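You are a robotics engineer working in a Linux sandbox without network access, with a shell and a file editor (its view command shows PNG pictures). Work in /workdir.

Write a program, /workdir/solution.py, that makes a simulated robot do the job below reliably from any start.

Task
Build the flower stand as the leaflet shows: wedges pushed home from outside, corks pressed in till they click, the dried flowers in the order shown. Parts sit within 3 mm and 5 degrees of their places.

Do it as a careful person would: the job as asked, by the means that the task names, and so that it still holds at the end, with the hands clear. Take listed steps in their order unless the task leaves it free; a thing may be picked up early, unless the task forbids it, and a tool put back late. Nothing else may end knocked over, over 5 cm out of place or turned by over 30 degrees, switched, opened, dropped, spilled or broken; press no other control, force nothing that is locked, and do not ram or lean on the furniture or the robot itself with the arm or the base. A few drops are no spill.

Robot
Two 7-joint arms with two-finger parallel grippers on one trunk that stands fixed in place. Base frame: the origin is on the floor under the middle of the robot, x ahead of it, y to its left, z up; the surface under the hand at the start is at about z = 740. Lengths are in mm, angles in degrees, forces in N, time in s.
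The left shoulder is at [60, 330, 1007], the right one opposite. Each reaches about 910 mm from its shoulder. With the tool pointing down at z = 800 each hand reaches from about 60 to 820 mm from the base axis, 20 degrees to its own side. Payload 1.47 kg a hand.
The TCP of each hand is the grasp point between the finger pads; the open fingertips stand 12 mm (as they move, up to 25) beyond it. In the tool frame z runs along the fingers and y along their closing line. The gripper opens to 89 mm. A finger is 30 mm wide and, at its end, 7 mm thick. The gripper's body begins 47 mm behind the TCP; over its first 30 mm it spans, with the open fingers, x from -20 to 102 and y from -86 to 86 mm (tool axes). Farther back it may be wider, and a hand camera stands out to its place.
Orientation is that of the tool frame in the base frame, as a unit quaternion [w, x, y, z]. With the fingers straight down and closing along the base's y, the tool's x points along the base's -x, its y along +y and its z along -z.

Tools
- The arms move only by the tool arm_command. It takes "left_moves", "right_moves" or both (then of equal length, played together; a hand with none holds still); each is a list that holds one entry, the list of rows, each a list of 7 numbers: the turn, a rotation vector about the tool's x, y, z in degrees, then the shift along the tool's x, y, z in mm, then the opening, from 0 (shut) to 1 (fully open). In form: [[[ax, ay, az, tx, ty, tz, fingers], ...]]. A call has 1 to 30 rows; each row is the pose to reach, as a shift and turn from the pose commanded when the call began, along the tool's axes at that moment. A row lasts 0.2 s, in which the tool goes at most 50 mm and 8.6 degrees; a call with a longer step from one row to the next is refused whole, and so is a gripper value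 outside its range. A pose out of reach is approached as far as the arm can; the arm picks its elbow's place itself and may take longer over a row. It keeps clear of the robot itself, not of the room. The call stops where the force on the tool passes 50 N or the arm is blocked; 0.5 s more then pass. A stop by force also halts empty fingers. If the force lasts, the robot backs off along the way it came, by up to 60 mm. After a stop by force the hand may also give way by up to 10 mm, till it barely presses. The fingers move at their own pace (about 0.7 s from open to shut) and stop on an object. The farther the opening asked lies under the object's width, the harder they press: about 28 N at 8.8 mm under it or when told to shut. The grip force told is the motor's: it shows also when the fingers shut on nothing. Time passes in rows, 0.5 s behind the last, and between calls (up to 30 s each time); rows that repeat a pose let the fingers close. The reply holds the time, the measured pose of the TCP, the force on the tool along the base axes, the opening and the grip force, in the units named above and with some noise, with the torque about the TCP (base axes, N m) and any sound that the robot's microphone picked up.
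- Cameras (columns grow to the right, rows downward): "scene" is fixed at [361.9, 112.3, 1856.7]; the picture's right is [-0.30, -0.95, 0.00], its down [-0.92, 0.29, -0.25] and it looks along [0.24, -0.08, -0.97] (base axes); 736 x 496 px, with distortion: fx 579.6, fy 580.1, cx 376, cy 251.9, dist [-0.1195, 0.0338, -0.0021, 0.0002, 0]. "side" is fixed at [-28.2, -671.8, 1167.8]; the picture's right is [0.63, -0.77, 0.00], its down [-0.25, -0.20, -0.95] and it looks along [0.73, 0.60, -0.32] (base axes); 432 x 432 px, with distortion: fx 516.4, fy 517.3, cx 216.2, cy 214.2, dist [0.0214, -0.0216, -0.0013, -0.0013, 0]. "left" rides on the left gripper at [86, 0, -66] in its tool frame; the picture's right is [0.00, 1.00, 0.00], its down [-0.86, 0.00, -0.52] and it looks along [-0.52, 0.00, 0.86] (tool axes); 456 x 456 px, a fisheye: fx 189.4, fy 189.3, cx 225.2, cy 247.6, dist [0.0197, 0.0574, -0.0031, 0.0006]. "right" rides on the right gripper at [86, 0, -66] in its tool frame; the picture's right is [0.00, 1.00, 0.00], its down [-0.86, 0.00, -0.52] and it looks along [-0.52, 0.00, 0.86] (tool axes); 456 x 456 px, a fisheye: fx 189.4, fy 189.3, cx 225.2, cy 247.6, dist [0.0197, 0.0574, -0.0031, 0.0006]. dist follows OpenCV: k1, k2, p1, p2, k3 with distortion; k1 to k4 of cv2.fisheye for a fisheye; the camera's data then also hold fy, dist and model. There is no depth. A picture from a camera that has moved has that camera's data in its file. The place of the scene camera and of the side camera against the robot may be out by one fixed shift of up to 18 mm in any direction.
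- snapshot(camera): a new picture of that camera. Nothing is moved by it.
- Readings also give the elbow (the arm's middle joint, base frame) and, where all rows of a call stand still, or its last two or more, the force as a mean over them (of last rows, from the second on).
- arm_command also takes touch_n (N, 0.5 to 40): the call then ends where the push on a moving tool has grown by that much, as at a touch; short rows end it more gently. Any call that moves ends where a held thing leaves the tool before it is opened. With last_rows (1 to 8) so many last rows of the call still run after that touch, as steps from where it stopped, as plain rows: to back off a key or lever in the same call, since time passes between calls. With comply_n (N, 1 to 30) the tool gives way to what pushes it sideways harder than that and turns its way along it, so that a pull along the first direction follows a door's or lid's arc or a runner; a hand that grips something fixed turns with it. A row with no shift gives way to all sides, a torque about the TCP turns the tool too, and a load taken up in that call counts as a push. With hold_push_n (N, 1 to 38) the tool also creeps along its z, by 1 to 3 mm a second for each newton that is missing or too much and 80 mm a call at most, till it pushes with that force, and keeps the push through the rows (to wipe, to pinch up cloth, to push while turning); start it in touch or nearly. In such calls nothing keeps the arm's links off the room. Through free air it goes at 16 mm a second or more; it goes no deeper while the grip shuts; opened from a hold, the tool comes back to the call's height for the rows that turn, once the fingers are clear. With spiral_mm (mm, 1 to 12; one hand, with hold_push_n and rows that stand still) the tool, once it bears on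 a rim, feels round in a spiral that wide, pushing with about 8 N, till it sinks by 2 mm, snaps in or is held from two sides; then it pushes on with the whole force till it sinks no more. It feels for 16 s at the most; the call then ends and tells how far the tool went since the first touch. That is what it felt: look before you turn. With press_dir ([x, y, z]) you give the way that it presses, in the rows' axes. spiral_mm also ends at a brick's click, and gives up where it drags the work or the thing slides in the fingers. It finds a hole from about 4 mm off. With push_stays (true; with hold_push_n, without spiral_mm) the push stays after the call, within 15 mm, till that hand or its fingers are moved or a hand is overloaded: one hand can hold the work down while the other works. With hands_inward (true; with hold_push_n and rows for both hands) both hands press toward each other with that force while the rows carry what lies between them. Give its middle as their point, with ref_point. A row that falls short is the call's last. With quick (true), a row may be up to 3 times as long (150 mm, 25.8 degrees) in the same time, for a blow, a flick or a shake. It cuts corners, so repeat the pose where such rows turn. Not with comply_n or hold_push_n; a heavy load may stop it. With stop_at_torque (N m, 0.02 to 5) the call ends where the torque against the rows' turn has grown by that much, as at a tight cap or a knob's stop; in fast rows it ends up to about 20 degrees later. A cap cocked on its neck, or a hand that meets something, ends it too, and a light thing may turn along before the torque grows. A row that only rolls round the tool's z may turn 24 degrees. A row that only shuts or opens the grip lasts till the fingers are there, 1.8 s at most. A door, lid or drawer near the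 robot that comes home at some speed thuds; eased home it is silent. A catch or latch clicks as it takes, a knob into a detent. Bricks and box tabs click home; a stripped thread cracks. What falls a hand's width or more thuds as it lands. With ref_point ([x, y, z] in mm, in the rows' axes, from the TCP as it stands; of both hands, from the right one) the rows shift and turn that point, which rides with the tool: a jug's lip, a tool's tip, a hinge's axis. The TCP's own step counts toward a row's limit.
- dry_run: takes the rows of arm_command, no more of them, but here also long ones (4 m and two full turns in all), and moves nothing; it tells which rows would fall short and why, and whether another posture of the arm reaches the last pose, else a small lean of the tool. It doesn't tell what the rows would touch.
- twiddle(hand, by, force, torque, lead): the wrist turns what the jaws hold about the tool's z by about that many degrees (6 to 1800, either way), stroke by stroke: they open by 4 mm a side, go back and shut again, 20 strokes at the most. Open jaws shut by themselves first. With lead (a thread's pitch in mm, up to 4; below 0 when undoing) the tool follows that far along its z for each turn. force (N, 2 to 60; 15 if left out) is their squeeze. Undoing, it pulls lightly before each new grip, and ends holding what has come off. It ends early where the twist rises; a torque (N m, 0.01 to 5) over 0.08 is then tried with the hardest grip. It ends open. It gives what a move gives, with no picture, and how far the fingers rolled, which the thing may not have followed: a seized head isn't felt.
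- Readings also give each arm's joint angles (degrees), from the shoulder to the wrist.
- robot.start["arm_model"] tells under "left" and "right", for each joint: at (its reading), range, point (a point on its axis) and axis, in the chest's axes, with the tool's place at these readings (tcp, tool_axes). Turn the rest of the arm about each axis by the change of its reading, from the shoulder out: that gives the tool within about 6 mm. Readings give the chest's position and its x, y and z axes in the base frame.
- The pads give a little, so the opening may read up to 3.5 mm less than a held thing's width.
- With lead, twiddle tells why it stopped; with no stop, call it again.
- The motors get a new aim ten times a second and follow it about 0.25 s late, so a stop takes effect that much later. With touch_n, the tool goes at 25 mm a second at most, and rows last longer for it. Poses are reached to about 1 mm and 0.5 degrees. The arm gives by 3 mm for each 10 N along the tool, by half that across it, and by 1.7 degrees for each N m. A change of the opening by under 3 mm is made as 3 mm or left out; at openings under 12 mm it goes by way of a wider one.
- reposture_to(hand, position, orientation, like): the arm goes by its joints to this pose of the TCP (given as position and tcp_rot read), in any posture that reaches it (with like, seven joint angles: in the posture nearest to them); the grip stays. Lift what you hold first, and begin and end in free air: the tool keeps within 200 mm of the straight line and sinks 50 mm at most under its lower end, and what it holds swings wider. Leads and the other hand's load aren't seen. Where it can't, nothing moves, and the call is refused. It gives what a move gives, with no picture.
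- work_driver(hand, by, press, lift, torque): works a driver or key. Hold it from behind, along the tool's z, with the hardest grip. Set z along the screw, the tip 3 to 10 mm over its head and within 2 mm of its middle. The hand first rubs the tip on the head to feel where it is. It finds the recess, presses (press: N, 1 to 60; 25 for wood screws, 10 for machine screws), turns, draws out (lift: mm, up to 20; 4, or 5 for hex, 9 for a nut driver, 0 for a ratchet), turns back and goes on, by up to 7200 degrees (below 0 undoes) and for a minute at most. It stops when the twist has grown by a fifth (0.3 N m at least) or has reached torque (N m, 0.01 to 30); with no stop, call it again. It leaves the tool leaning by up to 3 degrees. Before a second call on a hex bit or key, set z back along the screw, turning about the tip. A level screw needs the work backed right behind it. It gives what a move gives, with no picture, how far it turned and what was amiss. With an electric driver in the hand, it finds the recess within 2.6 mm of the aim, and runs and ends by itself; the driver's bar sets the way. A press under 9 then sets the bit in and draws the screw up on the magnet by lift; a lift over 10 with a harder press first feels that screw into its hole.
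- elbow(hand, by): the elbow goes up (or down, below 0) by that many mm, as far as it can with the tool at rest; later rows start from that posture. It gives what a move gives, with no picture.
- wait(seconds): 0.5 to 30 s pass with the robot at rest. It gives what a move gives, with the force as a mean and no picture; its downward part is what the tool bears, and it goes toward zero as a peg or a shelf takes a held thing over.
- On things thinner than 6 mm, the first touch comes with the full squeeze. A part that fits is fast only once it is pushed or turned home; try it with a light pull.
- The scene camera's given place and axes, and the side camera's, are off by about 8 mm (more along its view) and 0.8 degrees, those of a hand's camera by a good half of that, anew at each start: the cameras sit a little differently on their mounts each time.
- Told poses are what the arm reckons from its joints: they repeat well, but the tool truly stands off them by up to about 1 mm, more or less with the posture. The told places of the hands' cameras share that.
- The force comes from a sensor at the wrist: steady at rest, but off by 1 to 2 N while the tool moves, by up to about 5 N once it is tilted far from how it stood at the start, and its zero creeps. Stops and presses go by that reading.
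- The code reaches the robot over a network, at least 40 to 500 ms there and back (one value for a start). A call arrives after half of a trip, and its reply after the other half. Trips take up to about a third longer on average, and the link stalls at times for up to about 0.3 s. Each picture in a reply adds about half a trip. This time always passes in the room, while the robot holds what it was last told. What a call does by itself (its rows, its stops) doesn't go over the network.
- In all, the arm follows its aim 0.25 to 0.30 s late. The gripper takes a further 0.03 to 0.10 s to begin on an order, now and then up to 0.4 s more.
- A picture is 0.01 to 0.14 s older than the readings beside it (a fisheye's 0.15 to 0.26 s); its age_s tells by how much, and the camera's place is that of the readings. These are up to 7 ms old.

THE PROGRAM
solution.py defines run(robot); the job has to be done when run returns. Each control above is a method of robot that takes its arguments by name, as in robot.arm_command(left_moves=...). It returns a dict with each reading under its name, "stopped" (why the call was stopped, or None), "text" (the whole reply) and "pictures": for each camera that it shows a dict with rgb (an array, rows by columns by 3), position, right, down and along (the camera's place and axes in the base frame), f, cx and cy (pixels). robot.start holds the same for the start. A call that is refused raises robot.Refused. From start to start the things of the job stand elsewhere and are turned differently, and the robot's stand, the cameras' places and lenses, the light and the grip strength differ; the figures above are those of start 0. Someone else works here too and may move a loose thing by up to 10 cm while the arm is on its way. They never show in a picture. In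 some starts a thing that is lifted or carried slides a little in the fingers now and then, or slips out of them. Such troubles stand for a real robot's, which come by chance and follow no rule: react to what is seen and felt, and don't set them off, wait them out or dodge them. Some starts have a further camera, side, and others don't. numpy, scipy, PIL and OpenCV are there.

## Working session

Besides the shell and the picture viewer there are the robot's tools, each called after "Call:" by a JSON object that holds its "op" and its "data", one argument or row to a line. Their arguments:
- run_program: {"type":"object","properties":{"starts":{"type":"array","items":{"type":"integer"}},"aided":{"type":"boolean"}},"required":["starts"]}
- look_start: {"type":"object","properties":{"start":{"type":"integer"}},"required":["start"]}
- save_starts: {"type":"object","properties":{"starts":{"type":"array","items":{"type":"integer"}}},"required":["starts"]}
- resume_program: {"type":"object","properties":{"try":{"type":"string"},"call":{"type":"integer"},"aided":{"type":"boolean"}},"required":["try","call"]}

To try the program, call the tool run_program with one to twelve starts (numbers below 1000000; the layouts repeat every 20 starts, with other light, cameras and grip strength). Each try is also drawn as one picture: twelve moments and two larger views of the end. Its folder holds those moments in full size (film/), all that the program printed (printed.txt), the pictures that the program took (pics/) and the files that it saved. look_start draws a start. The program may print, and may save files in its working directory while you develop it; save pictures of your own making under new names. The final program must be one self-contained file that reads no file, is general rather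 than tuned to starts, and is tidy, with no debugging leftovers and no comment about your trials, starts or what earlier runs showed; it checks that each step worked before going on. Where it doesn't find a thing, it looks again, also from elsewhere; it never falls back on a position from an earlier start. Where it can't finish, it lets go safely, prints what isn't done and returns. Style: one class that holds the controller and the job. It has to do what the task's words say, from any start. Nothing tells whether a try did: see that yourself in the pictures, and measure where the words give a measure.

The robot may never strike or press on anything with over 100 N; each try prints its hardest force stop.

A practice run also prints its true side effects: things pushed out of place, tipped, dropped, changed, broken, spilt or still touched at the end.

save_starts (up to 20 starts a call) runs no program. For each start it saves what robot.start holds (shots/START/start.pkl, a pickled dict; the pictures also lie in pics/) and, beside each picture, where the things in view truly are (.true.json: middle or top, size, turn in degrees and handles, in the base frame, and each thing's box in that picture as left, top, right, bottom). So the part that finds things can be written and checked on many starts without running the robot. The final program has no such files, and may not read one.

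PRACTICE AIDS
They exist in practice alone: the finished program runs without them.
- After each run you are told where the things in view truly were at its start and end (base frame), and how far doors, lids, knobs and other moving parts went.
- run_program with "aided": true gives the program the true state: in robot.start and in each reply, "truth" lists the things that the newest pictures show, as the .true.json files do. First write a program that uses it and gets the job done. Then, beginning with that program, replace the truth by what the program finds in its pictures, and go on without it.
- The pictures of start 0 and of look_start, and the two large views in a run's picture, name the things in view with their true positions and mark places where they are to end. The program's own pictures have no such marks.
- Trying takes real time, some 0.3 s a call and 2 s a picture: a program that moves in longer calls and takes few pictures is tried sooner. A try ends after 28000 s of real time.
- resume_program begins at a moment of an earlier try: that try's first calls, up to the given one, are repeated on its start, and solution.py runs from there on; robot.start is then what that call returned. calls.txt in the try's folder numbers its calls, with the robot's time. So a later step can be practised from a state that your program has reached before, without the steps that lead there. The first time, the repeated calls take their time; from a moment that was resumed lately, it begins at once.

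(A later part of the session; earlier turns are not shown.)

```bash
cd /workdir; cat src/00_head.py src/10_build.py src/12_kit.py
```

```text
"""Builds the flower stand of the leaflet with a two-armed robot.

Lengths are in mm, angles in degrees and forces in N. A pose is a 4x4 matrix in the base frame.
"""
from functools import lru_cache
from types import SimpleNamespace as Record

import cv2
import numpy as np
from numpy.linalg import inv as inverse
from scipy.spatial import cKDTree
from scipy.spatial.transform import Rotation

HANDS = ('left', 'right')
X, Y, Z = np.eye(3)


# ---------------------------------------------------------------- geometry

def pose(position=(0, 0, 0), axes=np.eye(3)):
    result = np.eye(4)
    result[:3, :3], result[:3, 3] = axes, position
    return result


def shift(x=0.0, y=0.0, z=0.0):
    return pose((x, y, z))


def turn(axis, degrees):
    return pose(axes=cv2.Rodrigues(np.radians(degrees) * np.asarray(axis, float))[0])


def carry(a, points):
    return np.asarray(points) @ a[:3, :3].T + a[:3, 3]


def carry_all(poses, points):
    return points @ poses[:, :3, :3].transpose(0, 2, 1) + poses[:, None, :3, 3]


def motions(shifts, turns):
    """A stack of poses from rows of shifts and of rotation vectors."""
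    result = np.tile(np.eye(4), (len(shifts), 1, 1))
    result[:, :3, :3], result[:, :3, 3] = Rotation.from_rotvec(turns, degrees=True).as_matrix(), shifts
    return result


def about(point, motion):
    return pose(point) @ motion @ pose(-np.asarray(point))


def moved(a, by):
    return pose(a[:3, 3] + by, a[:3, :3])


def dot(a, b):
    return np.einsum('...i,...i->...', a, b)


def norm(v):
    return np.sqrt(dot(v, v))


def unit(v):
    return v / (norm(v)[..., None] + 1e-12)


def apart(a, b):
    return norm(a[:3, 3] - b[:3, 3])


def turn_between(a, b):
    """The rotation vector, in a's axes, that turns pose a into pose b."""
    return Rotation.from_matrix(a[:3, :3].T @ b[:3, :3]).as_rotvec(degrees=True)


def blend(a, b, share):
    return moved(a @ turn(turn_between(a, b), share), share * (b - a)[:3, 3])


def tip_onto(a, b):
    """The shortest turn that takes direction a to direction b."""
    axis = np.cross(a, b)
    return turn(unit(axis), np.degrees(np.arctan2(norm(axis), a @ b)))


def heading(v):
    return np.degrees(np.arctan2(v[1], v[0]))


def tool_pose(position, yaw, lean=0.0):
    """Fingers down, the camera looking toward yaw; a lean swings the fingers that way."""
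    return moved(turn(Z, yaw) @ turn(Y, 180 - lean), position)


def thin_out(poses):
    """As few of the poses after the first as leave each within one row's step of the one before."""
    kept = [poses[0]]
    for place, after in zip(poses[1:], poses[2:]):
        if apart(kept[-1], after) > 43 or norm(turn_between(kept[-1], after)) > 7.7:
            kept.append(place)
    return [*kept[1:], *poses[1:][-1:]]


def other_hand(hand):
    return HANDS[hand == 'left']


# ---------------------------------------------------------------- shapes

def oblong(size_x, size_y, z, x=0.0, y=0.0):
    return np.array([[x + i * size_x / 2, y + j * size_y / 2, z]
                     for i, j in ((-1, -1), (1, -1), (1, 1), (-1, 1))])


def circle(width, z, x=0.0, y=0.0):
    angles = np.linspace(0, 2 * np.pi, 24, endpoint=False)
    return np.c_[x + width / 2 * np.cos(angles), y + width / 2 * np.sin(angles), np.full(24, z)]


def scaled(ring, factor):
    return ring.mean(0) + factor * (ring - ring.mean(0))


def skin(rings):
    """The surface through the rings: its facets, and its outer edges.

    An edge holds its start, its end, and the normals and middles of the two facets that meet there.
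    """
    a = np.array(rings, float)
    b = np.roll(a, -1, 1)
    normals = unit(np.cross(b[1:] - a[:-1], a[1:] - b[:-1]))
    facets = np.stack([a[:-1], b[:-1], b[1:], a[1:]], 2)
    middles = facets.mean(2)
    around = np.stack([a[1:-1], b[1:-1], normals[:-1], normals[1:], middles[:-1], middles[1:]], 2)
    along = np.stack([a[:-1], a[1:], np.roll(normals, 1, 1), normals, np.roll(middles, 1, 1), middles], 2)
    edges = np.concatenate([around.reshape(-1, 6, 3), along.reshape(-1, 6, 3)])
    return Record(facets=facets.reshape(-1, 4, 3), edges=edges[dot(edges[:, 5] - edges[:, 4], edges[:, 2]) < -1e-3])


def body(*rings):
    return skin([scaled(rings[0], 0.01), *rings, scaled(rings[-1], 0.01)])


def turned(*profile):
    """A round body from pairs of width and height."""
    return body(*[circle(width, z) for width, z in profile])


def hole(ring, inward=-Z):
    rim = skin([scaled(ring, 1.8), ring, ring + 10 * inward]).edges
    return Record(facets=np.zeros((0, 4, 3)), edges=rim[np.abs(rim[:, 2] @ inward) > 0.9])


def block(size_x, size_y, bottom, top, x=0.0, y=0.0, round_off=False):
    """A box or an upright cylinder: its middle, its half sizes, and whether it is round."""
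    return [x, y, (bottom + top) / 2, size_x / 2, size_y / 2, (top - bottom) / 2, round_off]


def rod(width, bottom, top):
    return block(width, width, bottom, top, round_off=True)


def block_body(solid):
    x, y, z, half_x, half_y, half_z, _ = solid
    return body(*[oblong(2 * half_x, 2 * half_y, z + side * half_z, x, y) for side in (-1, 1)])


def surface(solids, spacing):
    """Points all over the faces of the blocks."""
    clouds = []
    for solid in np.array(solids, float):
        half = solid[3:6]
        ticks = [np.linspace(-1, 1, int(np.ceil(2 * size / spacing)) + 1) for size in half]
        for k in range(3):
            face = np.stack(np.meshgrid(*ticks[:k], [-1, 1], *ticks[k + 1:]), -1).reshape(-1, 3)
            if solid[6]:
                face[:, :2] /= np.maximum(1, norm(face[:, :2]))[:, None]
            clouds.append(solid[:3] + face * half)
    return np.unique(np.concatenate(clouds), axis=0)


def edge_samples(edges, spacing):
    counts = np.maximum(1, np.round(norm(edges[:, 1] - edges[:, 0]) / spacing)).astype(int)
    shares = np.concatenate([(np.arange(count) + 0.5) / count for count in counts])[:, None]
    edges = np.repeat(edges, counts, 0)
    tangents = unit(edges[:, 1] - edges[:, 0])
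    return Record(points=edges[:, 0] + shares * (edges[:, 1] - edges[:, 0]), tangents=tangents, normals=edges[:, 2:4],
                  widths=2 * norm(np.cross(edges[:, 4:] - edges[:, :1], tangents[:, None])),
                  smooth=dot(edges[:, 2], edges[:, 3]) > 0.85)


def face_samples(facets, count=240):
    """Points spread evenly over the facets, with normals as long as the area that each stands for."""
    normals = np.cross(facets[:, 2] - facets[:, 0], facets[:, 3] - facets[:, 1]) / 2
    areas, steps = np.cumsum(norm(normals)), np.arange(count) + 0.5
    chosen = np.searchsorted(areas, steps / count * areas[-1])
    u, v = (steps * 0.7549 % 1)[:, None], (steps * 0.5698 % 1)[:, None]
    a, b, c, d = facets[chosen].transpose(1, 0, 2)
    return Record(points=(a + u * (b - a)) * (1 - v) + (d + u * (c - d)) * v,
                  normals=unit(normals[chosen]) * areas[-1] / count)


def shape(colour, solids, bodies=None, holes=(), spacing=2.0, rests=(), order=1, levels=(0, 8)):
    """A thing's model: its edges and faces to see it by, and blocks for what it hides and touches.

    The rests are the ways in which it can lie other than upright, the levels the heights over the table at which it
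    may do so; order counts the turns about z after which it looks the same.
    """
    skins = [*(bodies or map(block_body, solids)), *holes]
    facets = np.concatenate([each.facets for each in skins])
    corners = np.unique(facets.reshape(-1, 3).round(2), axis=0)
    middle = (corners.min(0) + corners.max(0)) / 2
    span = norm(corners - middle).max()
    return Record(colour=colour, solids=np.array(solids, float), cloud=surface(solids, 2.0), corners=corners,
                  edges=edge_samples(np.concatenate([each.edges for each in skins]), spacing),
                  faces=face_samples(facets), middle=middle, span=span, radius=span,
                  rests=np.array([pose(), *rests]), levels=np.array(levels),
                  symmetries=np.array([turn(Z, 360 * k / order) for k in range(order)]))


def first_hit(solids, origin, rays, margin):
    """How far each ray goes before it meets one of the blocks, grown by margin."""
    result = np.full(len(rays), np.inf)
    steps = 1 / np.where(np.abs(rays.T) < 1e-6, 1e-6, rays.T)
    for solid in solids:
        start, half = origin - solid[:3], np.maximum(solid[3:6] + margin, 0.1)
        middle, span = -start[:, None] * steps, half[:, None] * np.abs(steps)
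        enter, leave = (middle - span).max(0), (middle + span).min(0)
        if solid[6]:
            flat = rays[:, 0] ** 2 + rays[:, 1] ** 2 + 1e-12
            nearest = -rays[:, :2] @ start[:2] / flat
            chord = np.sqrt(np.maximum(nearest ** 2 + (half[0] ** 2 - start[:2] @ start[:2]) / flat, 0))
            enter, leave = np.maximum(enter, nearest - chord), np.minimum(leave, nearest + chord)
        result = np.where((0 < enter) & (enter < leave) & (enter < result), enter, result)
    return result


# ---------------------------------------------------------------- the kit

TABLE, TABLE_EDGE, LEAFLET = 740.0, 410.0, 850.0
POST_X, ROW_Y, TUBE_X = 104.0, 18.0, (-66.0, -22.0, 22.0, 66.0)
TRAY_Y = (-84.0, -28.0, 28.0, 84.0)
ON_FACE = [turn(X, 90), turn(X, -90)]


def rail_shape(colour, slot_width):
    holes = [hole(oblong(16.8, slot_width, 10, x)) for x in (-POST_X, POST_X)]
    holes += [hole(circle(25.4, 10, x)) for x in TUBE_X]
    return shape(colour, [block(244, 48, 0, 10)], holes=holes, spacing=4, order=2, levels=(0, 16))


def post_shape():
    profile = [(27, 0), (30, 1.5), (30, 16), (42, 16), (42, 36), (30, 36), (30, 71.5), (25, 74), (20, 74),
               (20, 105), (14, 108)]
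    slot = np.array([[8, -3.4, 84], [8, 3.4, 84], [8, 3.4, 94.7], [8, -3.4, 94.7]])
    solids = [block(16, 30, 0, 72), block(16, 42, 16, 36), block(16, 20, 72, 106), block(16, 14, 106, 108)]
    return shape('oak', solids, [body(*[oblong(16, *ring) for ring in profile])],
                 [hole(slot, -X), hole(carry(turn(Z, 180), slot), X)], 2.5, [turn(Y, 90), turn(X, 90)], 2)


def wedge_shape():
    rings = [oblong(top, 6, x, -top / 2) for top, x in ((7, -24), (10, 0), (20, 0), (20, 14))]
    solids = [block(14, 6, 0, 20, x=7), block(24, 6, 0, 7, x=-12), block(12, 6, 7, 8.5, x=-6)]
    return shape('walnut', solids, [body(*[carry(turn(Y, 90), ring) for ring in rings])], spacing=1.5,
                 rests=[*ON_FACE, turn(Y, 18), turn(Y, -18), turn(X, 180) @ turn(Y, -28)],
                 levels=(0, 8, 90))


def stem_shape(colour, length, width, head):
    """A dried flower of that length, with a head of that width and height."""
    angles = np.radians(np.linspace(-80, 80, 9))
    bloom = turned(*zip(width * np.cos(angles), length - head / 2 + head / 2 * np.sin(angles)))
    stalk = turned((3, 0), (3, length - head))
    stalk.facets = stalk.facets[:0]
    solids = [rod(3, 0, length - head), rod(0.55 * width, length - head + 1, length - 1),
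              rod(0.9 * width, length - 0.7 * head, length - 0.3 * head)]
    model = shape(colour, solids, [bloom, stalk], spacing=4, rests=[turn(Y, 85)], order=24)
    model.corners = np.r_[model.corners, circle(3, 0)]
    model.neck, model.radius = length - head, length
    return model


SHAPES = {
    'rail tray': shape('slate', [block(260, 240, 0, 8), *[block(45, 31.5, 8, 24.8, x, -80) for x in (-65, 65)],
                                 *[block(8, 140, 8, 16, x, 42.5) for x in (-44, 44)]], spacing=6, levels=[0]),
    'parts tray': shape('slate', [block(260, 240, 0, 8), block(35, 202, 8, 20, -35), block(41, 208, 8, 39, 35),
                                  block(19, 188, 8, 47, 100), block(20, 71, 8, 13.5, -100),
                                  *[block(20, 52, 8, 13.5, -100, y) for y in (-82, 82)]], spacing=6, levels=[0],
                        holes=[hole(circle(width, z, x, y))
                               for width, z, x in ((19.5, 20, -35), (25.8, 39, 35)) for y in TRAY_Y]),
    'plinth': shape('oak', [block(244, 100, 0, 22)], spacing=4, levels=[0],
                    holes=[*[hole(oblong(16.3, 30.3, 22, x, ROW_Y)) for x in (-POST_X, POST_X)],
                           hole(oblong(57.6, 5, 22, 0, -38))]),
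    'dark rail': rail_shape('walnut', 30.6),
    'pale rail': rail_shape('oak', 20.4),
    'post': post_shape(),
    'wedge': wedge_shape(),
    'tube': shape('glass', [rod(25, 7, 92), rod(18, 1, 7)], spacing=3, rests=[turn(Y, 90), turn(Y, 72)], order=24,
                  bodies=[turned((9, 0), (15.5, 1.2), (20.5, 3.8), (23.8, 7.3), (25, 11.5), (25, 92))]),
    'cork': shape('oak', [rod(28, 0, 11), rod(19, -10, 0)], [turned((17, -10), (21, -6), (21, 0), (28, 0), (28, 11))],
                  [hole(circle(12.3, 11))], 3, [turn(Y, 62), turn(Y, 180)], 24, (0, 8, 10)),
    'lavender': stem_shape('purple', 164, 14.5, 44),
    'billy button': stem_shape('yellow', 143, 23.5, 24),
    'globe amaranth': stem_shape('crimson', 144, 20.5, 25),
    'bunny tail': stem_shape('cream', 156, 19.5, 36),
    'sign': shape('slate', [block(56, 4, 0, 30)], rests=ON_FACE),
}
FLAT_THINGS = ('rail tray', 'parts tray', 'plinth')
LARGE_THINGS = ('plinth', 'pale rail', 'dark rail', 'rail tray', 'parts tray')
FLOWERS = ('lavender', 'billy button', 'globe amaranth', 'bunny tail')
KIT = (*LARGE_THINGS, 'post', 'post', *FLOWERS, *['tube'] * 4, *['cork'] * 4, 'wedge', 'wedge', 'sign')

# Poses that are easily taken for each other, and where things lie against others in the kit as it is laid out.
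LOOK_ALIKES = {'plinth': [turn(Z, 180)], 'rail': [shift(-44), shift(44)], 'tray': [turn(Z, 90 * k) for k in (1, 2, 3)]}
LAID_OUT = {'dark rail': ('pale rail', [turn(Z, angle) @ shift(0, 85) for angle in (0, 180)]),
            'rail tray': ('dark rail', [turn(Z, angle) @ shift(0, -85, -16) for angle in (0, 180)]),
            'sign': ('parts tray', [shift(-100, 0, 8) @ turn(Z, -90)]),
            **{flower: ('parts tray', [shift(100, y, 8) for y in TRAY_Y]) for flower in FLOWERS}}
```

```bash
cd /workdir; cat src/14_tint.py src/15_free.py src/17_grasp.py src/25_init.py src/30_arm.py
```

```text
# ---------------------------------------------------------------- colours

SHADES = np.array([[0.33, 0.34, 0.33], [1, -1, 0], [-0.5, -0.5, 1]], np.float32)
TINTS = np.array([[1, 0, -1], [-0.5, 1, -0.5], [0, 1, 0]], np.float32)


def above(limit, softness, warm=0.0, green=0.0, light=0.0):
    """A soft bound on a pixel's tints, which are logarithms measured against the table's colour."""
    return np.array([warm, green, light, -limit], np.float32) / softness


def below(limit, softness, **tints):
    return -above(limit, softness, **tints)


COLOURS = {
    'oak': [above(0.17, 0.07, warm=1), above(-0.025, 0.015, green=1, warm=-0.06), below(0.2, 0.04, green=1)],
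    'walnut': [above(0.09, 0.05, warm=1), below(-0.017, 0.012, green=1, warm=-0.04), above(-0.18, 0.04, green=1),
               below(-0.1, 0.2, light=1)],
    'glass': [above(0.028, 0.015, green=1), above(0.035, 0.015, green=1, warm=-0.2), below(0.2, 0.04, green=1)],
    'slate': [below(-0.075, 0.04, warm=1, light=0.03), below(0.035, 0.015, green=1), above(-0.06, 0.02, green=1)],
    'purple': [below(-0.13, 0.05, green=1), below(0.1, 0.1, warm=1)],
    'yellow': [above(0.22, 0.06, green=1), above(0.5, 0.1, warm=1)],
    'crimson': [below(-0.2, 0.06, green=1), above(0.25, 0.1, warm=1)],
    'cream': [above(0.018, 0.01, green=1), above(0.01, 0.04, warm=1), below(0.3, 0.05, warm=1)],
}

# The stages of a fit: how many pixels far it looks for an edge, and whether by colour or else by shade.
FINE_STAGES = [(4, False), (3, False), (2, False), (1.5, False)]
STAGES = [(5, True), (3, True), (3, False), (2, False), (1.5, False)]
WIDE_STAGES = [(14, True), (12, True), (10, True), (7, True), *STAGES]


def freedom(members, frame, shifts, turns):
    """A way for things or views to move together in a fit, with the spread to expect along the frame's axes."""
    return Record(members=members, frame=frame, motion=pose(), spread=np.r_[shifts * np.ones(3), turns * np.ones(3)])


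def among(thing, things):
    return any(thing is other for other in things)


# ---------------------------------------------------------------- the arms

JOINT_LIMITS = np.array([[-170, -110, -170, 24, -170, -85, -169], [170, 110, 170, 168, 170, 170, 169]])
EASY_JOINTS = np.array([[-120, -60, -70, 42, -95, 10, -150], [120, 75, 70, 150, 95, 130, 150]])
JOINT_WEIGHTS = np.array([0, 0, 1.2, 0, 0.5, 0, 0.02]) * 1e-4
WIDEST, STAND_OFF, ARMS_APART = 89.0, 60.0, 190.0
AT_EASE = {'left': tool_pose((260, 480, 1080), 215), 'right': tool_pose((260, -480, 1080), 145)}
SURVEYED = {'left': np.array([600.0, 280, 1030]), 'right': np.array([600.0, -280, 1030])}
SURVEY_ROUND = np.array([(-130, -220, 0), (80, -190, 0), (120, 0, 0), (70, 200, 0), (-130, 220, 0)])
CAMERA_AND_WRIST = [block(34, 34, -80, -44, x=94), block(40, 30, -80, -60, x=58), block(30, 44, -128, -82, x=-47),
                    rod(100, -270, -150)]
ARM_GIRTH = np.array([(0, 0, -55), (45, 0, -35), (-45, 0, -35), (0, 45, -35), (0, -45, -35)])
MAP_CORNER, MAP_SIZE = np.array([100, -800]), np.array([900, 1600])


def fingertip(opening):
    """How far the fingertips stand beyond the TCP at this opening."""
    return np.sqrt(55 ** 2 - (opening / 2 - 9) ** 2) - 30


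@lru_cache(maxsize=None)
def gripper_shape(opening):
    """Blocks for the finger plates and their ribs, then for the links and the body."""
    tip, half = fingertip(opening), opening / 2
    fingers = [(31, 7, tip - 42, tip, 3.5), (16, 7, tip - 42, tip - 6, 10.5), (32, 22, tip - 54, tip - 36, 12),
               (32, 38, -50, tip - 52, 19)]
    solids = [block(*sizes, y=side * (half + out)) for *sizes, out in fingers for side in (-1, 1)]
    return Record(solids=np.array([*solids, block(64, 106, -150, -47, x=7)]), middle=-50 * Z, radius=125.0)


@lru_cache(maxsize=None)
def gripper_cloud(opening, shut_to, coming=0.0):
    """Points on all that the gripper sweeps as it comes so far along its axis and shuts to that width."""
    solids = np.r_[gripper_shape(opening).solids, CAMERA_AND_WRIST] + [0, 0, -coming / 2, 0, 0, coming / 2, 0]
    fingers = np.r_[solids[:4], gripper_shape(shut_to).solids[:2]]
    return np.r_[surface(fingers, 5.5), surface(solids[4:] + np.array([0, 0, 0, 3, 3, 3, 0]), 13)].astype(np.float32)


def cells(points):
    """Where the points fall in a flattened height map of square millimetres."""
    row, column = (np.clip(points[..., k] - MAP_CORNER[k], 0, MAP_SIZE[k] - 1).astype(np.int32) for k in (0, 1))
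    return row * MAP_SIZE[1] + column


# ---------------------------------------------------------------- grasps and seats

def grasps(width, rows, frame=pose(), cost=0.0, plays=(10, 6)):
    """Ways to hold a thing, with the fingers closing along the frame's y and the camera on either side.

    A row holds the tool's tilt toward the frame's x, the x and z of a point on the fingertips' edge, how far the
    edge's middle lies from that point, and how far short of its seat the thing is let go; None where it can't be
    seated in this grasp. A play is how much wider than the thing the fingers open.
    """
    return [Record(pose=frame @ shift(x, 0, z) @ turn(Y, 180 + tilt) @ shift(aside) @ turn(Z, side)
                   @ shift(z=-fingertip(width)), width=width, least=max(width - 2.5, width / 2),
                   opening=width + play, short=short, cost=cost + 1.5 * (play < plays[0]))
            for tilt, x, z, aside, short in rows for side in (0, 180) for play in plays]


def stem_grasps(neck):
    """By the stalk, just under the head; the fingers stop above the cork, and the flower slides the rest."""
    rows = [(90, -10, neck - 2.5, -16, 136.5 - neck), (75, -9, neck - 5, -16, 138 - neck)]
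    return grasps(3, rows, plays=[13]) + grasps(3, [(90, -3.5, neck - 3, -16, 137 - neck)], cost=3, plays=[13])


ACROSS, BACK_ACROSS = turn(Z, -90), turn(Z, 90)
WEDGE_ENDS = [(90, -1.8, 1.5, 16, None), (90, -1.8, 0, 4, None), (90, -1.8, 12, -16, None)]
RAIL_GRASPS = (grasps(48, [(0, 0, -2, 0, 0), (15, 0, 0, 0, 0), (30, 0, 2, 0, 0)], plays=(12, 6))
               + grasps(48, [(0, 0, 1.5, 0, 0), (15, 0, 5.5, 0, 0)], cost=1, plays=(12, 6))
               + grasps(48, [(0, 26, -2, 0, 0), (0, 26, 1.5, 0, 0)], cost=1, plays=(12, 6)))
GRASPS = {
    'post': (grasps(16, [(0, 0, 80, 0, 0), (15, 0, 82, 0, 0), (30, 0, 84, 0, 0)], ACROSS, plays=(14, 6))
             + grasps(20, [(0, 0, 80, 0, 0), (15, 0, 82, 0, 0), (30, 0, 86, 0, 0)], cost=0.5, plays=(14, 6))
             + grasps(20, [(30, -6.5, 88, -16, 0), (45, -6.5, 91, -16, 0), (60, -6.5, 100, -16, 0),
                           (90, -6.5, 108, -16, 0)], cost=1)
             + grasps(30, [(90, -6.5, 54, 0, None), (120, -6.5, 46, 16, None), (135, -6.5, 53, 16, None)], cost=1)
             + grasps(16, [(45, -8, 85, -16, 0), (90, -8, 55, 0, None)], ACROSS, cost=2, plays=[10])),
    'dark rail': RAIL_GRASPS,
    'pale rail': RAIL_GRASPS,
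    'wedge': (grasps(6, [(0, -3, 7.5, -16, 7), (-15, 1.5, 4, -16, 7), (15, -3, 11, -16, 7)])
              + grasps(6, [(0, -3, 11, -16, 7), (-15, 1.5, 7, -16, 7), (-30, 6.5, 4, -16, 7), (-30, 6.5, 7, -16, 7),
                           (30, -3, 17.5, -16, 7)], cost=1.5, plays=[10])
              + grasps(6, [(0, 13, 7.5, 16, None), (-18, 0, 8, 0, None), (18, 0, 10, 0, None), (90, -4, 10, 0, None),
                           (150, 7, 13, 0, None)], cost=1, plays=[10])
              + [grasp for frame in (ACROSS, BACK_ACROSS) for grasp in
                 grasps(38, WEDGE_ENDS, shift(-5) @ frame, plays=(8, 5))
                 + grasps(20, [(90, -1.8, z, 0, None) for z in (0, -10, 10)], shift(7, 0, 10) @ frame @ turn(X, 90),
                          cost=1, plays=[8])]),
    'tube': (grasps(25, [(0, 0, 72, 0, 0), (15, 0, 75, 0, 0), (30, 0, 76, 6, 0)])
             + grasps(25, [(30, -10.5, 81, -16, 5), (45, -10.5, 87, -16, 6), (60, -10.5, 92, -16, 6),
                           (90, -10.5, 99, -16, 3)], cost=1, plays=[7])
             + grasps(25, [(90, -8, 50, 0, None), (120, -10.5, 40, 16, None), (135, -10.5, 46, 16, None)], plays=[8])),
    'cork': (grasps(28, [(0, 0, 1.5, 0, 0), (15, 8, 1.5, 16, 0)])
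             + grasps(28, [(0, 0, 4.5, 0, 0), (30, 4.5, 1.5, 16, 0), (30, 8.7, -2, 16, 0), (45, 5, -1.5, 16, 0), (60, -2, 0.5, 16, 0),
                           (180, 0, 9.5, 0, None), (135, 6, 9.5, -16, None), (90, -6, 5, 0, None)], cost=1, plays=[8])),
    **{flower: stem_grasps(SHAPES[flower].neck) for flower in FLOWERS},
    'sign': (grasps(56, [(20, 10, 12.5, 16, 0), (30, 4, 12.5, 16, 0), (45, 2, 12.5, 16, 0), (60, -3, 12.5, 16, 0)], ACROSS)
             + grasps(56, [(0, 0, 12.5, 0, None), (90, -1, 1.5, 16, None), (-90, 1, 1.5, -16, None)], ACROSS, plays=[8])),
}
PINCHES = grasps(30, [(tilt, 0, 14, 0, 0) for tilt in (0, -15, 15, -30, 30)], shift(-1) @ ACROSS, plays=[28])
PRESSES = grasps(0, [(0, 0, 11, 0, 0), (12, 8, 11, 16, 0), (25, 8, 11, 16, 0)], plays=[0])
DRAGS = [grasp for frame, width in ((pose(), 20), (turn(Z, 180), 20), (ACROSS, 16), (BACK_ACROSS, 16))
         for grasp in grasps(width, [(0, 0, 80, 0, 0), (15, 0, 82, 0, 0)], frame, plays=[12])]


def fitting(seats, into, entry, slack, parked):
    """How a kind of part goes on the stand, and on the table.

    That is: its seats in the plinth's frame, the kind of part that takes it, from where it comes to its seat, the
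    shifts and turns that it can make there, and the ways in which it may be put down for a new grasp.
    """
    return Record(seats=seats, into=into, entry=np.array(entry, float), slack=slack, parked=parked)


STEPS = {
    'post': fitting([shift(x, ROW_Y, 6) for x in (-POST_X, POST_X)], 'plinth', 26 * Z, (0.2, (0.5, 0.5, 0.7)),
                    [pose(), turn(Y, 90)]),
    'dark rail': fitting([shift(0, ROW_Y, 42)], 'plinth', 82 * Z, (0.4, 0.15), [pose()]),
    'pale rail': fitting([shift(0, ROW_Y, 80)], 'plinth', 44 * Z, (0.5, 0.15), [pose()]),
    'wedge': fitting([shift(0, ROW_Y, 90.3) @ turn(Z, angle) @ shift(POST_X + 8) for angle in (0, 180)], 'post',
                     (28, 0, 1.8), ((3, 0.3, 0.5), 1.5), [turn(X, 8), turn(X, -8), pose(), *ON_FACE]),
    'tube': fitting([shift(x, ROW_Y, 22) for x in TUBE_X], 'pale rail', 78 * Z, (0.3, 0.3), [turn(Y, 90)]),
    'cork': fitting([shift(x, ROW_Y, 114) for x in TUBE_X], 'tube', 19 * Z, (0.6, 1.0), [pose(), turn(Y, 90)]),
    **{flower: fitting([shift(x, ROW_Y, 25)], 'cork', 112 * Z, ((1.5, 1.5, 1), (2.5, 2.5, 0.1)), [turn(Y, 85)])
       for flower, x in zip(FLOWERS, TUBE_X)},
    'sign': fitting([shift(0, -38, 12)], 'plinth', 19 * Z, (0.5, (2, 0.2, 0.5)), [pose(), *ON_FACE]),
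}
DETOUR = 14.0


class StandBuilder:
    """The controller of both arms, and the job. A RuntimeError stands for a setback from which it goes on."""

    def __init__(self, robot):
        self.robot, self.state, self.random = robot, robot.start, np.random.default_rng(0)
        self.arms = {hand: self.read_arm(hand) for hand in HANDS}
        self.openings = dict.fromkeys(HANDS, WIDEST)
        self.mounts, self.rays, self.whites = {}, {}, {}
        self.things = [Record(kind=kind, shape=SHAPES[kind], pose=None, level=True, clear=False, last=None, seat=None,
                              home=False, misses=0) for kind in KIT]
        self.plinth, self.load, self.clicked = self.things[0], None, False
        self.sure, self.surveys, self.setbacks, self.giving_up = 0.4, 0, 0, False

    # ------------------------------------------------------------ kinematics

    def read_arm(self, hand):
        start = self.robot.start
        model = start['arm_model'][hand]
        chest = pose(start['chest position'], np.array(start['chest axes']).T)
        axes = unit(np.array(model['axis']) @ chest[:3, :3].T)
        return Record(at=np.array(model['at']), range=np.array(model['range']), axes=axes,
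                      skew=np.cross(np.eye(3), axes[:, None]), points=carry(chest, model['point']),
                      tool=self.tool(hand))

    def forward(self, hand, joints):
        """Tool axes, TCP, joint axes and joint points for each row of joint angles."""
        arm = self.arms[hand]
        change = np.radians(joints - arm.at)[..., None, None]
        turns = np.eye(3) + np.sin(change) * arm.skew + (1 - np.cos(change)) * (arm.skew @ arm.skew)
        frame, offset = np.tile(np.eye(3), (len(joints), 1, 1)), np.zeros((len(joints), 3))
        axes, points = [], []
        for k in range(7):
            axes.append(frame @ arm.axes[k])
            points.append(frame @ arm.points[k] + offset)
            frame = frame @ turns[:, k]
            offset = points[k] - frame @ arm.points[k]
        return (frame @ arm.tool[:3, :3], frame @ arm.tool[:3, 3] + offset,
                np.stack(axes, 1), np.stack(points, 1))

    def tool_poses(self, hand, joints):
        poses = np.tile(pose(), (len(joints), 1, 1))
        poses[:, :3, :3], poses[:, :3, 3], _, _ = self.forward(hand, joints)
        return poses

    @staticmethod
    def strain(joints):
        """How awkward postures are, and the slope of that by joint."""
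        beyond = joints - np.clip(joints, EASY_JOINTS[0], EASY_JOINTS[1])
        return ((joints ** 2) @ JOINT_WEIGHTS + (beyond ** 2).sum(-1) / 200,
                2 * joints * JOINT_WEIGHTS + beyond / 100)

    def upright_posture(self, hand, poses):
        """A first guess at the joints: elbow up, arm in one plane, the last joint turned to suit."""
        arm = self.arms[hand]
        wrist = poses[:, :3, 3] - 240 * poses[:, :3, 2] - arm.points[0]
        joints = np.tile([0.0, 20, 0, 95, 0, 70, 0], (len(poses), 1))
        joints[:, 0] = heading(wrist.T) * arm.axes[0, 2]
        frame, _, axes, _ = self.forward(hand, joints)
        rest = frame.transpose(0, 2, 1) @ poses[:, :3, :3]
        roll = np.degrees(np.arctan2(rest[:, 1, 0] - rest[:, 0, 1], rest[:, 0, 0] + rest[:, 1, 1]))
        joints[:, 6] = roll * np.sum(axes[:, 6] * frame[:, :, 2], -1)
        return joints

    def postures(self, hand, poses, like=None):
        """Joint angles for each pose, and their strain: infinite where the pose is out of reach."""
        poses = np.asarray(poses)
        joints = self.upright_posture(hand, poses) if like is None else np.zeros((len(poses), 7)) + like
        for step in range(22):
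            frame, tcp, axes, points = self.forward(hand, joints)
            twist = Rotation.from_matrix(poses[:, :3, :3] @ frame.transpose(0, 2, 1)).as_rotvec()
            error = np.concatenate([(poses[:, :3, 3] - tcp) / 300, twist], 1)
            columns = np.concatenate([np.cross(axes, tcp[:, None] - points) / 300, axes], 2)
            rows = columns.transpose(0, 2, 1)
            drift = np.zeros_like(joints)
            if like is None and step < 16:
                drift = np.clip(-self.strain(joints)[1], -0.25, 0.25)
            wanted = error[..., None] - rows @ drift[..., None]
            change = drift + (columns @ np.linalg.solve(rows @ columns + 4e-4 * np.eye(6), wanted))[..., 0]
            change /= np.maximum(1, np.abs(change).max(1, keepdims=True) / 0.45)
            joints = np.clip(joints + np.degrees(change), JOINT_LIMITS[0], JOINT_LIMITS[1])
            if like is not None and norm(error).max() < 1e-3:
                break
        return joints, np.where(norm(error) < 4e-3, self.strain(joints)[0], np.inf)
```

```bash
cd /workdir; cat src/32_move.py src/40_see.py
```

```text
    # ------------------------------------------------------------ moving

    def tool(self, hand):
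        axes = Rotation.from_quat(np.roll(self.state[hand + '_tcp_rot'], -1)).as_matrix()
        return pose(self.state[hand + '_position'], axes)

    def joints(self, hand):
        return np.array(self.state[hand + '_joint angles'])

    def width(self, hand):
        return self.state[hand + '_grip_width']

    def command(self, control, **arguments):
        """Makes a call that moves the robot, and follows what the hand holds."""
        self.state = control(**arguments)
        self.after_call(control, arguments)  #DBG
        self.clicked |= any(sound in str(self.state.get('heard')) for sound in ('snap', 'click'))
        if self.load:
            hand, thing = self.load.hand, self.load.thing
            thing.pose = self.tool(hand) @ inverse(self.load.grasp.pose)
            if self.width(hand) < 1.4:
                self.load = None
                self.lose(thing)
                raise RuntimeError(f'the {thing.kind} slipped out of the fingers')
            if self.width(hand) < self.load.grasp.least - 1:
                self.load.grasp.least, self.load.grasp.short = 0, None
                raise RuntimeError(f'the {thing.kind} has turned in the fingers')

    def go(self, hand, *goals, pace=44.0, **options):
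        """Moves the tool straight from goal to goal, by so many mm a row; returns how far it ends from the last."""
        steps, last = [], self.tool(hand)
        for goal in goals:
            count = int(max(apart(last, goal) / pace, norm(turn_between(last, goal)) / 7.8)) + 1
            steps, last = steps + [blend(last, goal, (k + 1) / count) for k in range(count)], goal
        steps += [last] * (len(steps) > 1 and not options)
        for some in np.array_split(steps, (len(steps) + 25) // 26):
            start = self.tool(hand)
            rows = [[*turn_between(start, step), *(inverse(start) @ step)[:3, 3], self.openings[hand] / WIDEST]
                    for step in some]
            self.command(self.robot.arm_command, **{hand + '_moves': [np.round(rows, 3).tolist()]}, **options)
            if self.state['stopped'] or apart(self.tool(hand), some[-1]) > 5:
                break
        return apart(self.tool(hand), last)

    def grip(self, hand, opening):
        self.openings[hand] = opening
        self.go(hand, self.tool(hand))

    def feel(self, hand, force, *goals):
        """Goes slowly from goal to goal till the tool meets something; returns how far it ends from the last."""
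        return self.go(hand, *goals, pace=5, touch_n=force)

    def push_down(self, hand, force, aside=np.zeros(3), **options):
        tool = self.tool(hand)
        self.go(hand, *[moved(tool, aside * share) for share in (0.4, 0.8, 1, 1)], hold_push_n=force,
                press_dir=(-tool[2, :3]).round(4).tolist(), **options)

    @staticmethod
    def relief(things):
        """Height maps of the table, the leaflet and these things; each has them wider by a further margin."""
        x = np.arange(MAP_SIZE[0]) + MAP_CORNER[0]
        ground = np.select([x < TABLE_EDGE - 10, x < LEAFLET + 35], [0, TABLE], TABLE + 1.7 * (x - LEAFLET))
        heights = np.repeat(ground, MAP_SIZE[1]).astype(np.float32)
        for thing in things:
            points = carry(thing.pose, thing.shape.cloud).astype(np.float32)
            np.maximum.at(heights, cells(points), points[:, 2])
        maps = [cv2.morphologyEx(heights.reshape(MAP_SIZE), cv2.MORPH_CLOSE, np.ones((3, 3)))]
        for size in (3, 5, 7, 13):
            maps.append(cv2.dilate(maps[-1], cv2.getStructuringElement(cv2.MORPH_ELLIPSE, (size, size))))
        return maps

    @staticmethod
    def headroom(heights, poses, cloud):
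        """For each pose, how far the cloud stays above the height map."""
        points = carry_all(np.asarray(poses, np.float32), cloud)
        return (points[..., 2] - heights.ravel()[cells(points)]).min(1)

    def arm_room(self, heights, hand, joints):
        """For each posture, how far the wrist and the forearm stay above the height map."""
        elbows, wrists = self.forward(hand, joints)[3][:, [3, 5], None].transpose(1, 0, 2, 3)
        points = np.concatenate([wrists + share * (elbows - wrists) + ARM_GIRTH for share in (0, 0.15, 0.3, 0.5)], 1)
        return (points[..., 2] - heights.ravel()[cells(points)]).min(1)

    def bulk(self, hand):
        """Points on the gripper and on what it holds, in the tool's frame."""
        cloud = gripper_cloud(round(max(self.width(hand), self.openings[hand])),
                              round(self.width(hand) if self.load else self.openings[hand]))
        if self.load and self.load.hand == hand:
            cloud = np.r_[cloud, carry(inverse(self.load.grasp.pose), self.load.thing.shape.cloud[::5])]
        return cloud.astype(np.float32)

    def obstacles(self):
        return self.known(self.load.thing) if self.load else self.known()

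    def safe_height(self):
        """The height to keep above while things stand in unknown places."""
        heights = [thing.shape.corners[:, 2].max() + 25 for thing in self.things if thing.pose is None]
        return TABLE + max(heights, default=0)

    def nearness(self, hand, joints):
        """For each posture of this arm, how far it is from the other arm."""
        bones = []
        for side, angles in ((hand, joints), (other_hand(hand), self.joints(other_hand(hand))[None])):
            frame, tcp, _, points = self.forward(side, angles)
            chain = np.stack([points[:, 3], points[:, 5], tcp - 200 * frame[..., 2], tcp, tcp + frame @ (95, 0, -60)], 1)
            bones.append(np.concatenate([chain[:, 1:] + share * (chain[:, :-1] - chain[:, 1:])
                                         for share in (0, 0.33, 0.67)], 1))
        return norm(bones[0][:, :, None] - bones[1][0]).min((1, 2))

    def ascent(self, hand, start, joints):
        """Poses and postures straight above this one; higher up they draw in where the arm is too short."""
        inward = unit((self.shoulder(hand) - start[:3, 3]) * (1, 1, 0))
        poses, postures, pulls = [start], [joints], np.array([0, 8, 16, 28])
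        for step in range(12):
            options = [moved(poses[-1], 25 * Z + pull * inward) for pull in pulls]
            found, strain = self.postures(hand, options, postures[-1])
            best = np.argmin(strain + (0.1 if step > 1 else 2) * pulls)
            if np.isinf(strain[best]) or poses[-1][2, 3] > 1150:
                break
            poses, postures = poses + [options[best]], postures + [found[best]]
        return np.array(poses), np.array(postures)

    def travel(self, hand, goal, like=None):
        """Takes the hand to a pose in free air: up, across as low as is clear, and down."""
        (joints,), (strain,) = self.postures(hand, [goal], like)
        if np.isinf(strain):
            raise RuntimeError('a pose is out of reach')
        (ups, leaving), (downs, coming) = self.ascent(hand, self.tool(hand), self.joints(hand)), self.ascent(hand, goal, joints)
        heights, cloud = self.relief(self.obstacles())[-1], self.bulk(hand)
        lowest = [carry_all(poses, cloud)[..., 2].min(1) for poses in (ups, downs)]
        routes = []
        for level in self.safe_height() + np.arange(0, 400, 15):
            up, down = (min(np.searchsorted(low, level), len(low) - 1) for low in lowest)
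            postures = np.linspace(leaving[up], coming[down], 41)
            across = self.tool_poses(hand, postures)
            across[:, :3, 3] += np.linspace((ups[up] - across[0])[:3, 3], (downs[down] - across[-1])[:3, 3], 41)
            room = min(self.headroom(heights, across, cloud).min(), self.arm_room(heights, hand, postures).min() + 10)
            routes.append((room, up, down, postures, across))
            if room > 15:
                break
        room, up, down, postures, across = max(routes, key=lambda route: route[0])
        if room < 0 and goal is not AT_EASE[hand]:
            self.rest(hand)
            raise RuntimeError('there is no clear way')
        if self.nearness(hand, np.r_[postures, coming[:down]]).min() < ARMS_APART and goal is not AT_EASE[hand]:
            self.rest(other_hand(hand))
        way_up, way_down = thin_out(ups[:up + 1]), thin_out(downs[down::-1])
        change = np.abs(coming[down] - leaving[up])
        plain = postures[:, 5].min() > 15 and change[2] < 25 and change[4] < 70 and abs(joints[6]) < 160
        if not plain or self.go(hand, *way_up, ups[up], *thin_out(across), downs[down], *way_down, goal) > 4:
            if plain and self.state['stopped'] and 'force' in self.state['stopped']:
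                raise RuntimeError('the hand met something on its way')
            if self.tool(hand)[2, 3] < ups[up][2, 3] - 5 and not plain:
                self.go(hand, *way_up)
            self.command(self.robot.reposture_to, hand=hand, position=downs[down][:3, 3].tolist(),
                         orientation=np.roll(Rotation.from_matrix(downs[down][:3, :3]).as_quat(), 1).tolist(),
                         like=coming[down].tolist())
            if apart(self.tool(hand), downs[down]) > 5 or down and self.go(hand, *way_down, goal) > 4:
                raise RuntimeError('the hand did not get there')

    def rest(self, hand):
        if apart(self.tool(hand), AT_EASE[hand]) > 20:
            self.travel(hand, AT_EASE[hand])

    # ------------------------------------------------------------ cameras

    def take_view(self, hand, picture):
        """A hand camera's picture, with the camera's pose as the calibrated mount gives it."""
        left, _, right = np.linalg.svd(np.c_[picture['right'], picture['down'], picture['along']])
        self.mounts.setdefault(hand, inverse(self.tool(hand)) @ pose(picture['position'], left @ right))
        rgb = cv2.GaussianBlur(picture['rgb'].astype(np.float32), (0, 0), 0.6)
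        gripper = Record(pose=self.tool(hand), shape=gripper_shape(round(self.width(hand))))
        view = Record(hand=hand, pose=gripper.pose @ self.mounts[hand], lens=picture, rgb=rgb, gripper=gripper,
                      shades=cv2.transform(rgb, SHADES) / np.percentile(rgb[60:280, 80:-80], 80), colours={})
        if hand not in self.rays:
            self.rays[hand] = self.pixel_rays(view)
        return view

    def pixel_rays(self, view):
        """The rays of every second pixel in the camera's axes; they are zero outside the picture's circle."""
        lens, (rows, columns) = view.lens, view.rgb.shape[:2]
        pixels = np.stack(np.meshgrid(np.arange(0.5, columns, 2), np.arange(0.5, rows, 2)), -1)
        flat = (pixels - (lens['cx'], lens['cy'])) / (lens['f'], lens['fy'])
        angles = np.linspace(0, 1.5, 300)
        angle = np.interp(norm(flat), angles * np.polyval([*lens['dist'][::-1], 1], angles ** 2), angles)[..., None]
        rays = np.concatenate([unit(flat) * np.sin(angle), np.cos(angle)], -1)
        return (rays * self.in_picture(view, pixels)[..., None]).astype(np.float32)

    @staticmethod
    def project(view, points):
        lens, camera = view.lens, view.pose.astype(points.dtype)
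        local = (points - camera[:3, 3]) @ camera[:3, :3]
        off_axis = np.sqrt(local[..., 0] ** 2 + local[..., 1] ** 2) + 1e-6
        angle = np.minimum(np.arctan2(off_axis, local[..., 2]), 1.5)
        (k1, k2, k3, k4), square = map(float, lens['dist']), angle * angle
        scale = angle * (1 + square * (k1 + square * (k2 + square * (k3 + square * k4)))) / off_axis
        return np.stack([lens['f'] * scale * local[..., 0] + lens['cx'],
                         lens['fy'] * scale * local[..., 1] + lens['cy']], -1).astype(np.float32)

    @staticmethod
    def in_picture(view, pixels):
        size = np.array(view.rgb.shape[1::-1])
        return ((norm(pixels - (view.lens['cx'], view.lens['cy'])) < 0.5 * size[0])
                & (pixels > 5).all(-1) & (pixels < size - 6).all(-1))

    @staticmethod
    def depth(eye, rays, things, margin):
        """How far each ray from the eye goes before it meets one of the things."""
        result = np.full(len(rays), np.inf)
        for thing in things:
            toward = carry(thing.pose, thing.shape.middle) - eye
            along = rays @ toward
            gap = toward @ toward - (thing.shape.radius + 4) ** 2
            near = gap < np.maximum(along, 0) ** 2
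            if near.any():
                result[near] = np.minimum(result[near], first_hit(
                    thing.shape.solids, carry(inverse(thing.pose), eye), rays[near] @ thing.pose[:3, :3], margin))
        return result

    def balance_white(self, hand, views):
        """Takes the commonest bright colour that the camera saw on the table for neutral."""
        ground = np.stack(np.meshgrid(np.arange(430.0, 830, 8), np.arange(-600.0, 600, 8), TABLE), -1).reshape(-1, 3)
        colours = []
        for view in views:
            pixels = self.project(view, ground)
            column, row = pixels[self.in_picture(view, pixels) & (pixels[:, 1] < 290)].astype(int).T
            colours.append(view.rgb[row, column] + 1)
        colours = np.concatenate(colours)
        colours = colours[(colours[:, 1] > np.percentile(colours[:, 1], 40)) & (colours.max(1) < 250)]
        tints = np.log(colours) @ TINTS[:2].T
        alike = np.ones(len(tints), bool)
        for _ in range(4):
            alike = (np.abs(tints - np.median(tints[alike], 0)) < (0.1, 0.03)).all(1)
        self.whites[hand] = np.median(colours[alike], 0).astype(np.float32)

    def colour_map(self, view, colour):
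        """How much each pixel speaks for (1) or against (-1) that colour."""
        if not view.colours:
            smooth = cv2.GaussianBlur(view.rgb, (0, 0), 0.7) / self.whites[view.hand]
            red, green, blue = cv2.split(np.log(smooth + 0.03))
            unclipped = np.maximum(red, green + np.minimum(green - blue, 0.2))
            view.tints = cv2.transform(cv2.merge([np.where(view.rgb[..., 0] > 248, unclipped, red), green, blue]), TINTS)
        if colour not in view.colours:
            bounds = cv2.split(cv2.transform(view.tints, np.array(COLOURS[colour])))
            votes = np.clip(np.minimum.reduce(bounds), -1, 1)
            view.colours[colour] = (votes + cv2.erode(votes, None)) / 2 if colour == 'oak' else votes
        return view.colours[colour]

    # ------------------------------------------------------------ fitting models to pictures

    def visible_edges(self, view, thing, others):
        """The edge samples of the thing that the view should show, and how far each can be trusted."""
        model, eye = thing.shape.edges, view.pose[:3, 3]
        rays = model.points - carry(inverse(thing.pose), eye)
        distance = norm(rays)
        rays = rays / distance[:, None]
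        facing = -dot(model.normals, rays[:, None])
        wide = model.widths * facing * (view.lens['f'] / distance)[:, None]
        outline = (facing[:, 0] > 0) != (facing[:, 1] > 0)
        crease = ~model.smooth & (facing > 0).all(1)
        chosen = np.flatnonzero((outline | crease) & (np.abs(dot(rays, model.tangents)) < 0.95))
        chosen = chosen[self.in_picture(view, self.project(view, carry(thing.pose, model.points[chosen])))]
        world = rays[chosen] @ thing.pose[:3, :3].T
        free = np.minimum(self.depth(eye, world, [thing, *others], -0.7), self.depth(eye, world, [view.gripper], 2.0))
        chosen = chosen[free > distance[chosen]]
        narrow = ~model.smooth & (np.where(outline, wide.max(1), wide.min(1)) < 3.5)
        trust = np.where(narrow, np.where(outline, 0.4, 0.15), 1.0)
        return Record(view=view, thing=thing, chosen=chosen, outline=outline[chosen], trust=trust[chosen])

    def measure_edges(self, edges, reach, by_colour):
        """Finds how many pixels each edge sample lies from the edge in the picture, and how clear that is."""
        view, model, place = edges.view, edges.thing.shape.edges, edges.thing.pose
        points, tangents = carry(place, model.points[edges.chosen]), model.tangents[edges.chosen] @ place[:3, :3].T
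        rays = points - view.pose[:3, 3]
        across = unit(np.cross(rays, tangents))
        across *= np.sign(dot(across, model.normals[edges.chosen].sum(1) @ place[:3, :3].T))[:, None]
        pixel = norm(rays)[:, None] / view.lens['f']
        at = self.project(view, points)
        step = self.project(view, points + pixel * across) - at
        aside = 1.3 * unit(self.project(view, points + pixel * tangents) - at)
        offsets = np.arange(-reach - 1.5, reach + 1.6, 0.5, dtype=np.float32)
        line = at[:, None] + offsets[:, None] * step[:, None]
        picture = self.colour_map(view, edges.thing.shape.colour) if by_colour else view.shades
        strips = [cv2.remap(picture, line + side * aside[:, None], None, cv2.INTER_LINEAR) for side in (-1, 0, 1)]
        profile = sum(strips) / 3
        if by_colour:
            slope = np.maximum(profile[:, :-4] - profile[:, 4:], 0) * edges.outline[:, None] * 0.3
        else:
            slope = norm(profile[:, 4:] - profile[:, :-4])
        peaks = (slope[:, 1:-1] >= slope[:, :-2]) & (slope[:, 1:-1] > slope[:, 2:])
        best = 1 + np.argmax(peaks * np.sqrt(slope[:, 1:-1]) * np.exp(-(offsets[3:-3] / reach) ** 2), 1)
        rows = np.arange(len(best))
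        before, top, after = (slope[rows, best + k] for k in (-1, 0, 1))
        edges.offset = offsets[best + 2] + 0.25 * np.clip((after - before) / (2 * top - before - after + 1e-6), -1, 1)
        slant = 0 if by_colour else norm((strips[2] - strips[0])[rows, best + 2])
        edges.clear = peaks[rows, best - 1] * top ** 2 / (top ** 2 + 2 * slant ** 2 + 0.05 ** 2)
        edges.points, edges.across = points, across / pixel

    def fit(self, things, views, freedoms, stages, others=()):
        """Moves things and cameras, as far as the freedoms let them, till the models' edges lie on the pictures'.

        Returns the edge samples as last measured.
        """
        spread = np.concatenate([freedom.spread for freedom in freedoms])
        total, samples = np.zeros(len(spread)), []
        for number, (reach, by_colour) in enumerate(stages):
            if number % 2 == 0:
                samples = [self.visible_edges(view, thing, [other for other in (*things, *others) if other is not thing])
                           for view in views for thing in things]
                samples = [edges for edges in samples if len(edges.chosen)]
            if not samples:
                break
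            for edges in samples:
                self.measure_edges(edges, reach, by_colour or edges.thing.kind == 'tube')
            slopes = np.concatenate([np.concatenate([self.edge_slopes(edges, freedom) for freedom in freedoms], 1)
                                     for edges in samples])
            offsets = np.concatenate([edges.offset for edges in samples])
            weights = np.concatenate([edges.clear * edges.trust for edges in samples])
            change = np.zeros(len(spread))
            for scale in (reach, reach / 2, reach / 3, reach / 3):
                weighted = slopes.T * (weights / (1 + ((offsets - slopes @ change) / scale) ** 2) ** 2)
                change = np.linalg.solve(weighted @ slopes + np.diag(spread ** -2.0),
                                         weighted @ offsets - total / spread ** 2)
            total += change
            for edges, moves in zip(samples, np.split(slopes @ change, np.cumsum([len(e.chosen) for e in samples]))):
                edges.offset -= moves
            for freedom, twist in zip(freedoms, change.reshape(-1, 6)):
                motion = pose(twist[:3]) @ turn(twist[3:], 1)
                freedom.motion = freedom.motion @ motion
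                for member in freedom.members:
                    frame = member.pose if freedom.frame is None else freedom.frame
                    member.pose = frame @ motion @ inverse(frame) @ member.pose
                if freedom.frame is not None:
                    freedom.frame = moved(freedom.frame, freedom.frame[:3, :3] @ twist[:3])
        return samples

    @staticmethod
    def agreement(samples, things):
        """The share of the things' edges that the pictures bear out."""
        samples = [edges for edges in samples if among(edges.thing, things)]
        borne = sum(edges.trust @ (edges.clear * np.exp(-edges.offset ** 2)) for edges in samples)
        return borne / (sum(edges.trust.sum() for edges in samples) + 5)

    @staticmethod
    def edge_slopes(edges, freedom):
        """How many pixels the edge samples move for each mm and degree of a freedom."""
        for member, sign in ((edges.thing, 1), (edges.view, -1)):
            if among(member, freedom.members):
                frame = member.pose if freedom.frame is None else freedom.frame
                across = sign * edges.across @ frame[:3, :3]
                return np.c_[across, np.radians(np.cross(carry(inverse(frame), edges.points), across))]
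        return np.zeros((len(edges.chosen), 6))

    def fill(self, thing, views):
        """By what share more of the thing's area in view shows its colour than not."""
        points, normals = carry(thing.pose, thing.shape.faces.points), thing.shape.faces.normals @ thing.pose[:3, :3].T
        gain = total = 0
        for view in views:
            eye, pixels = view.pose[:3, 3], self.project(view, points)
            rays = unit(points - eye)
            free = self.depth(eye, rays, [*self.known(thing), view.gripper], 0.5) > norm(points - eye) - 2
            areas = np.maximum(-dot(normals, rays), 0) * free * self.in_picture(view, pixels)
            areas *= np.minimum(1, 250 / norm(points - eye)) ** 6
            gain += areas @ cv2.remap(self.colour_map(view, thing.shape.colour), pixels[None], None, cv2.INTER_LINEAR)[0]
            total += areas.sum()
        return gain / (total + 60)
```

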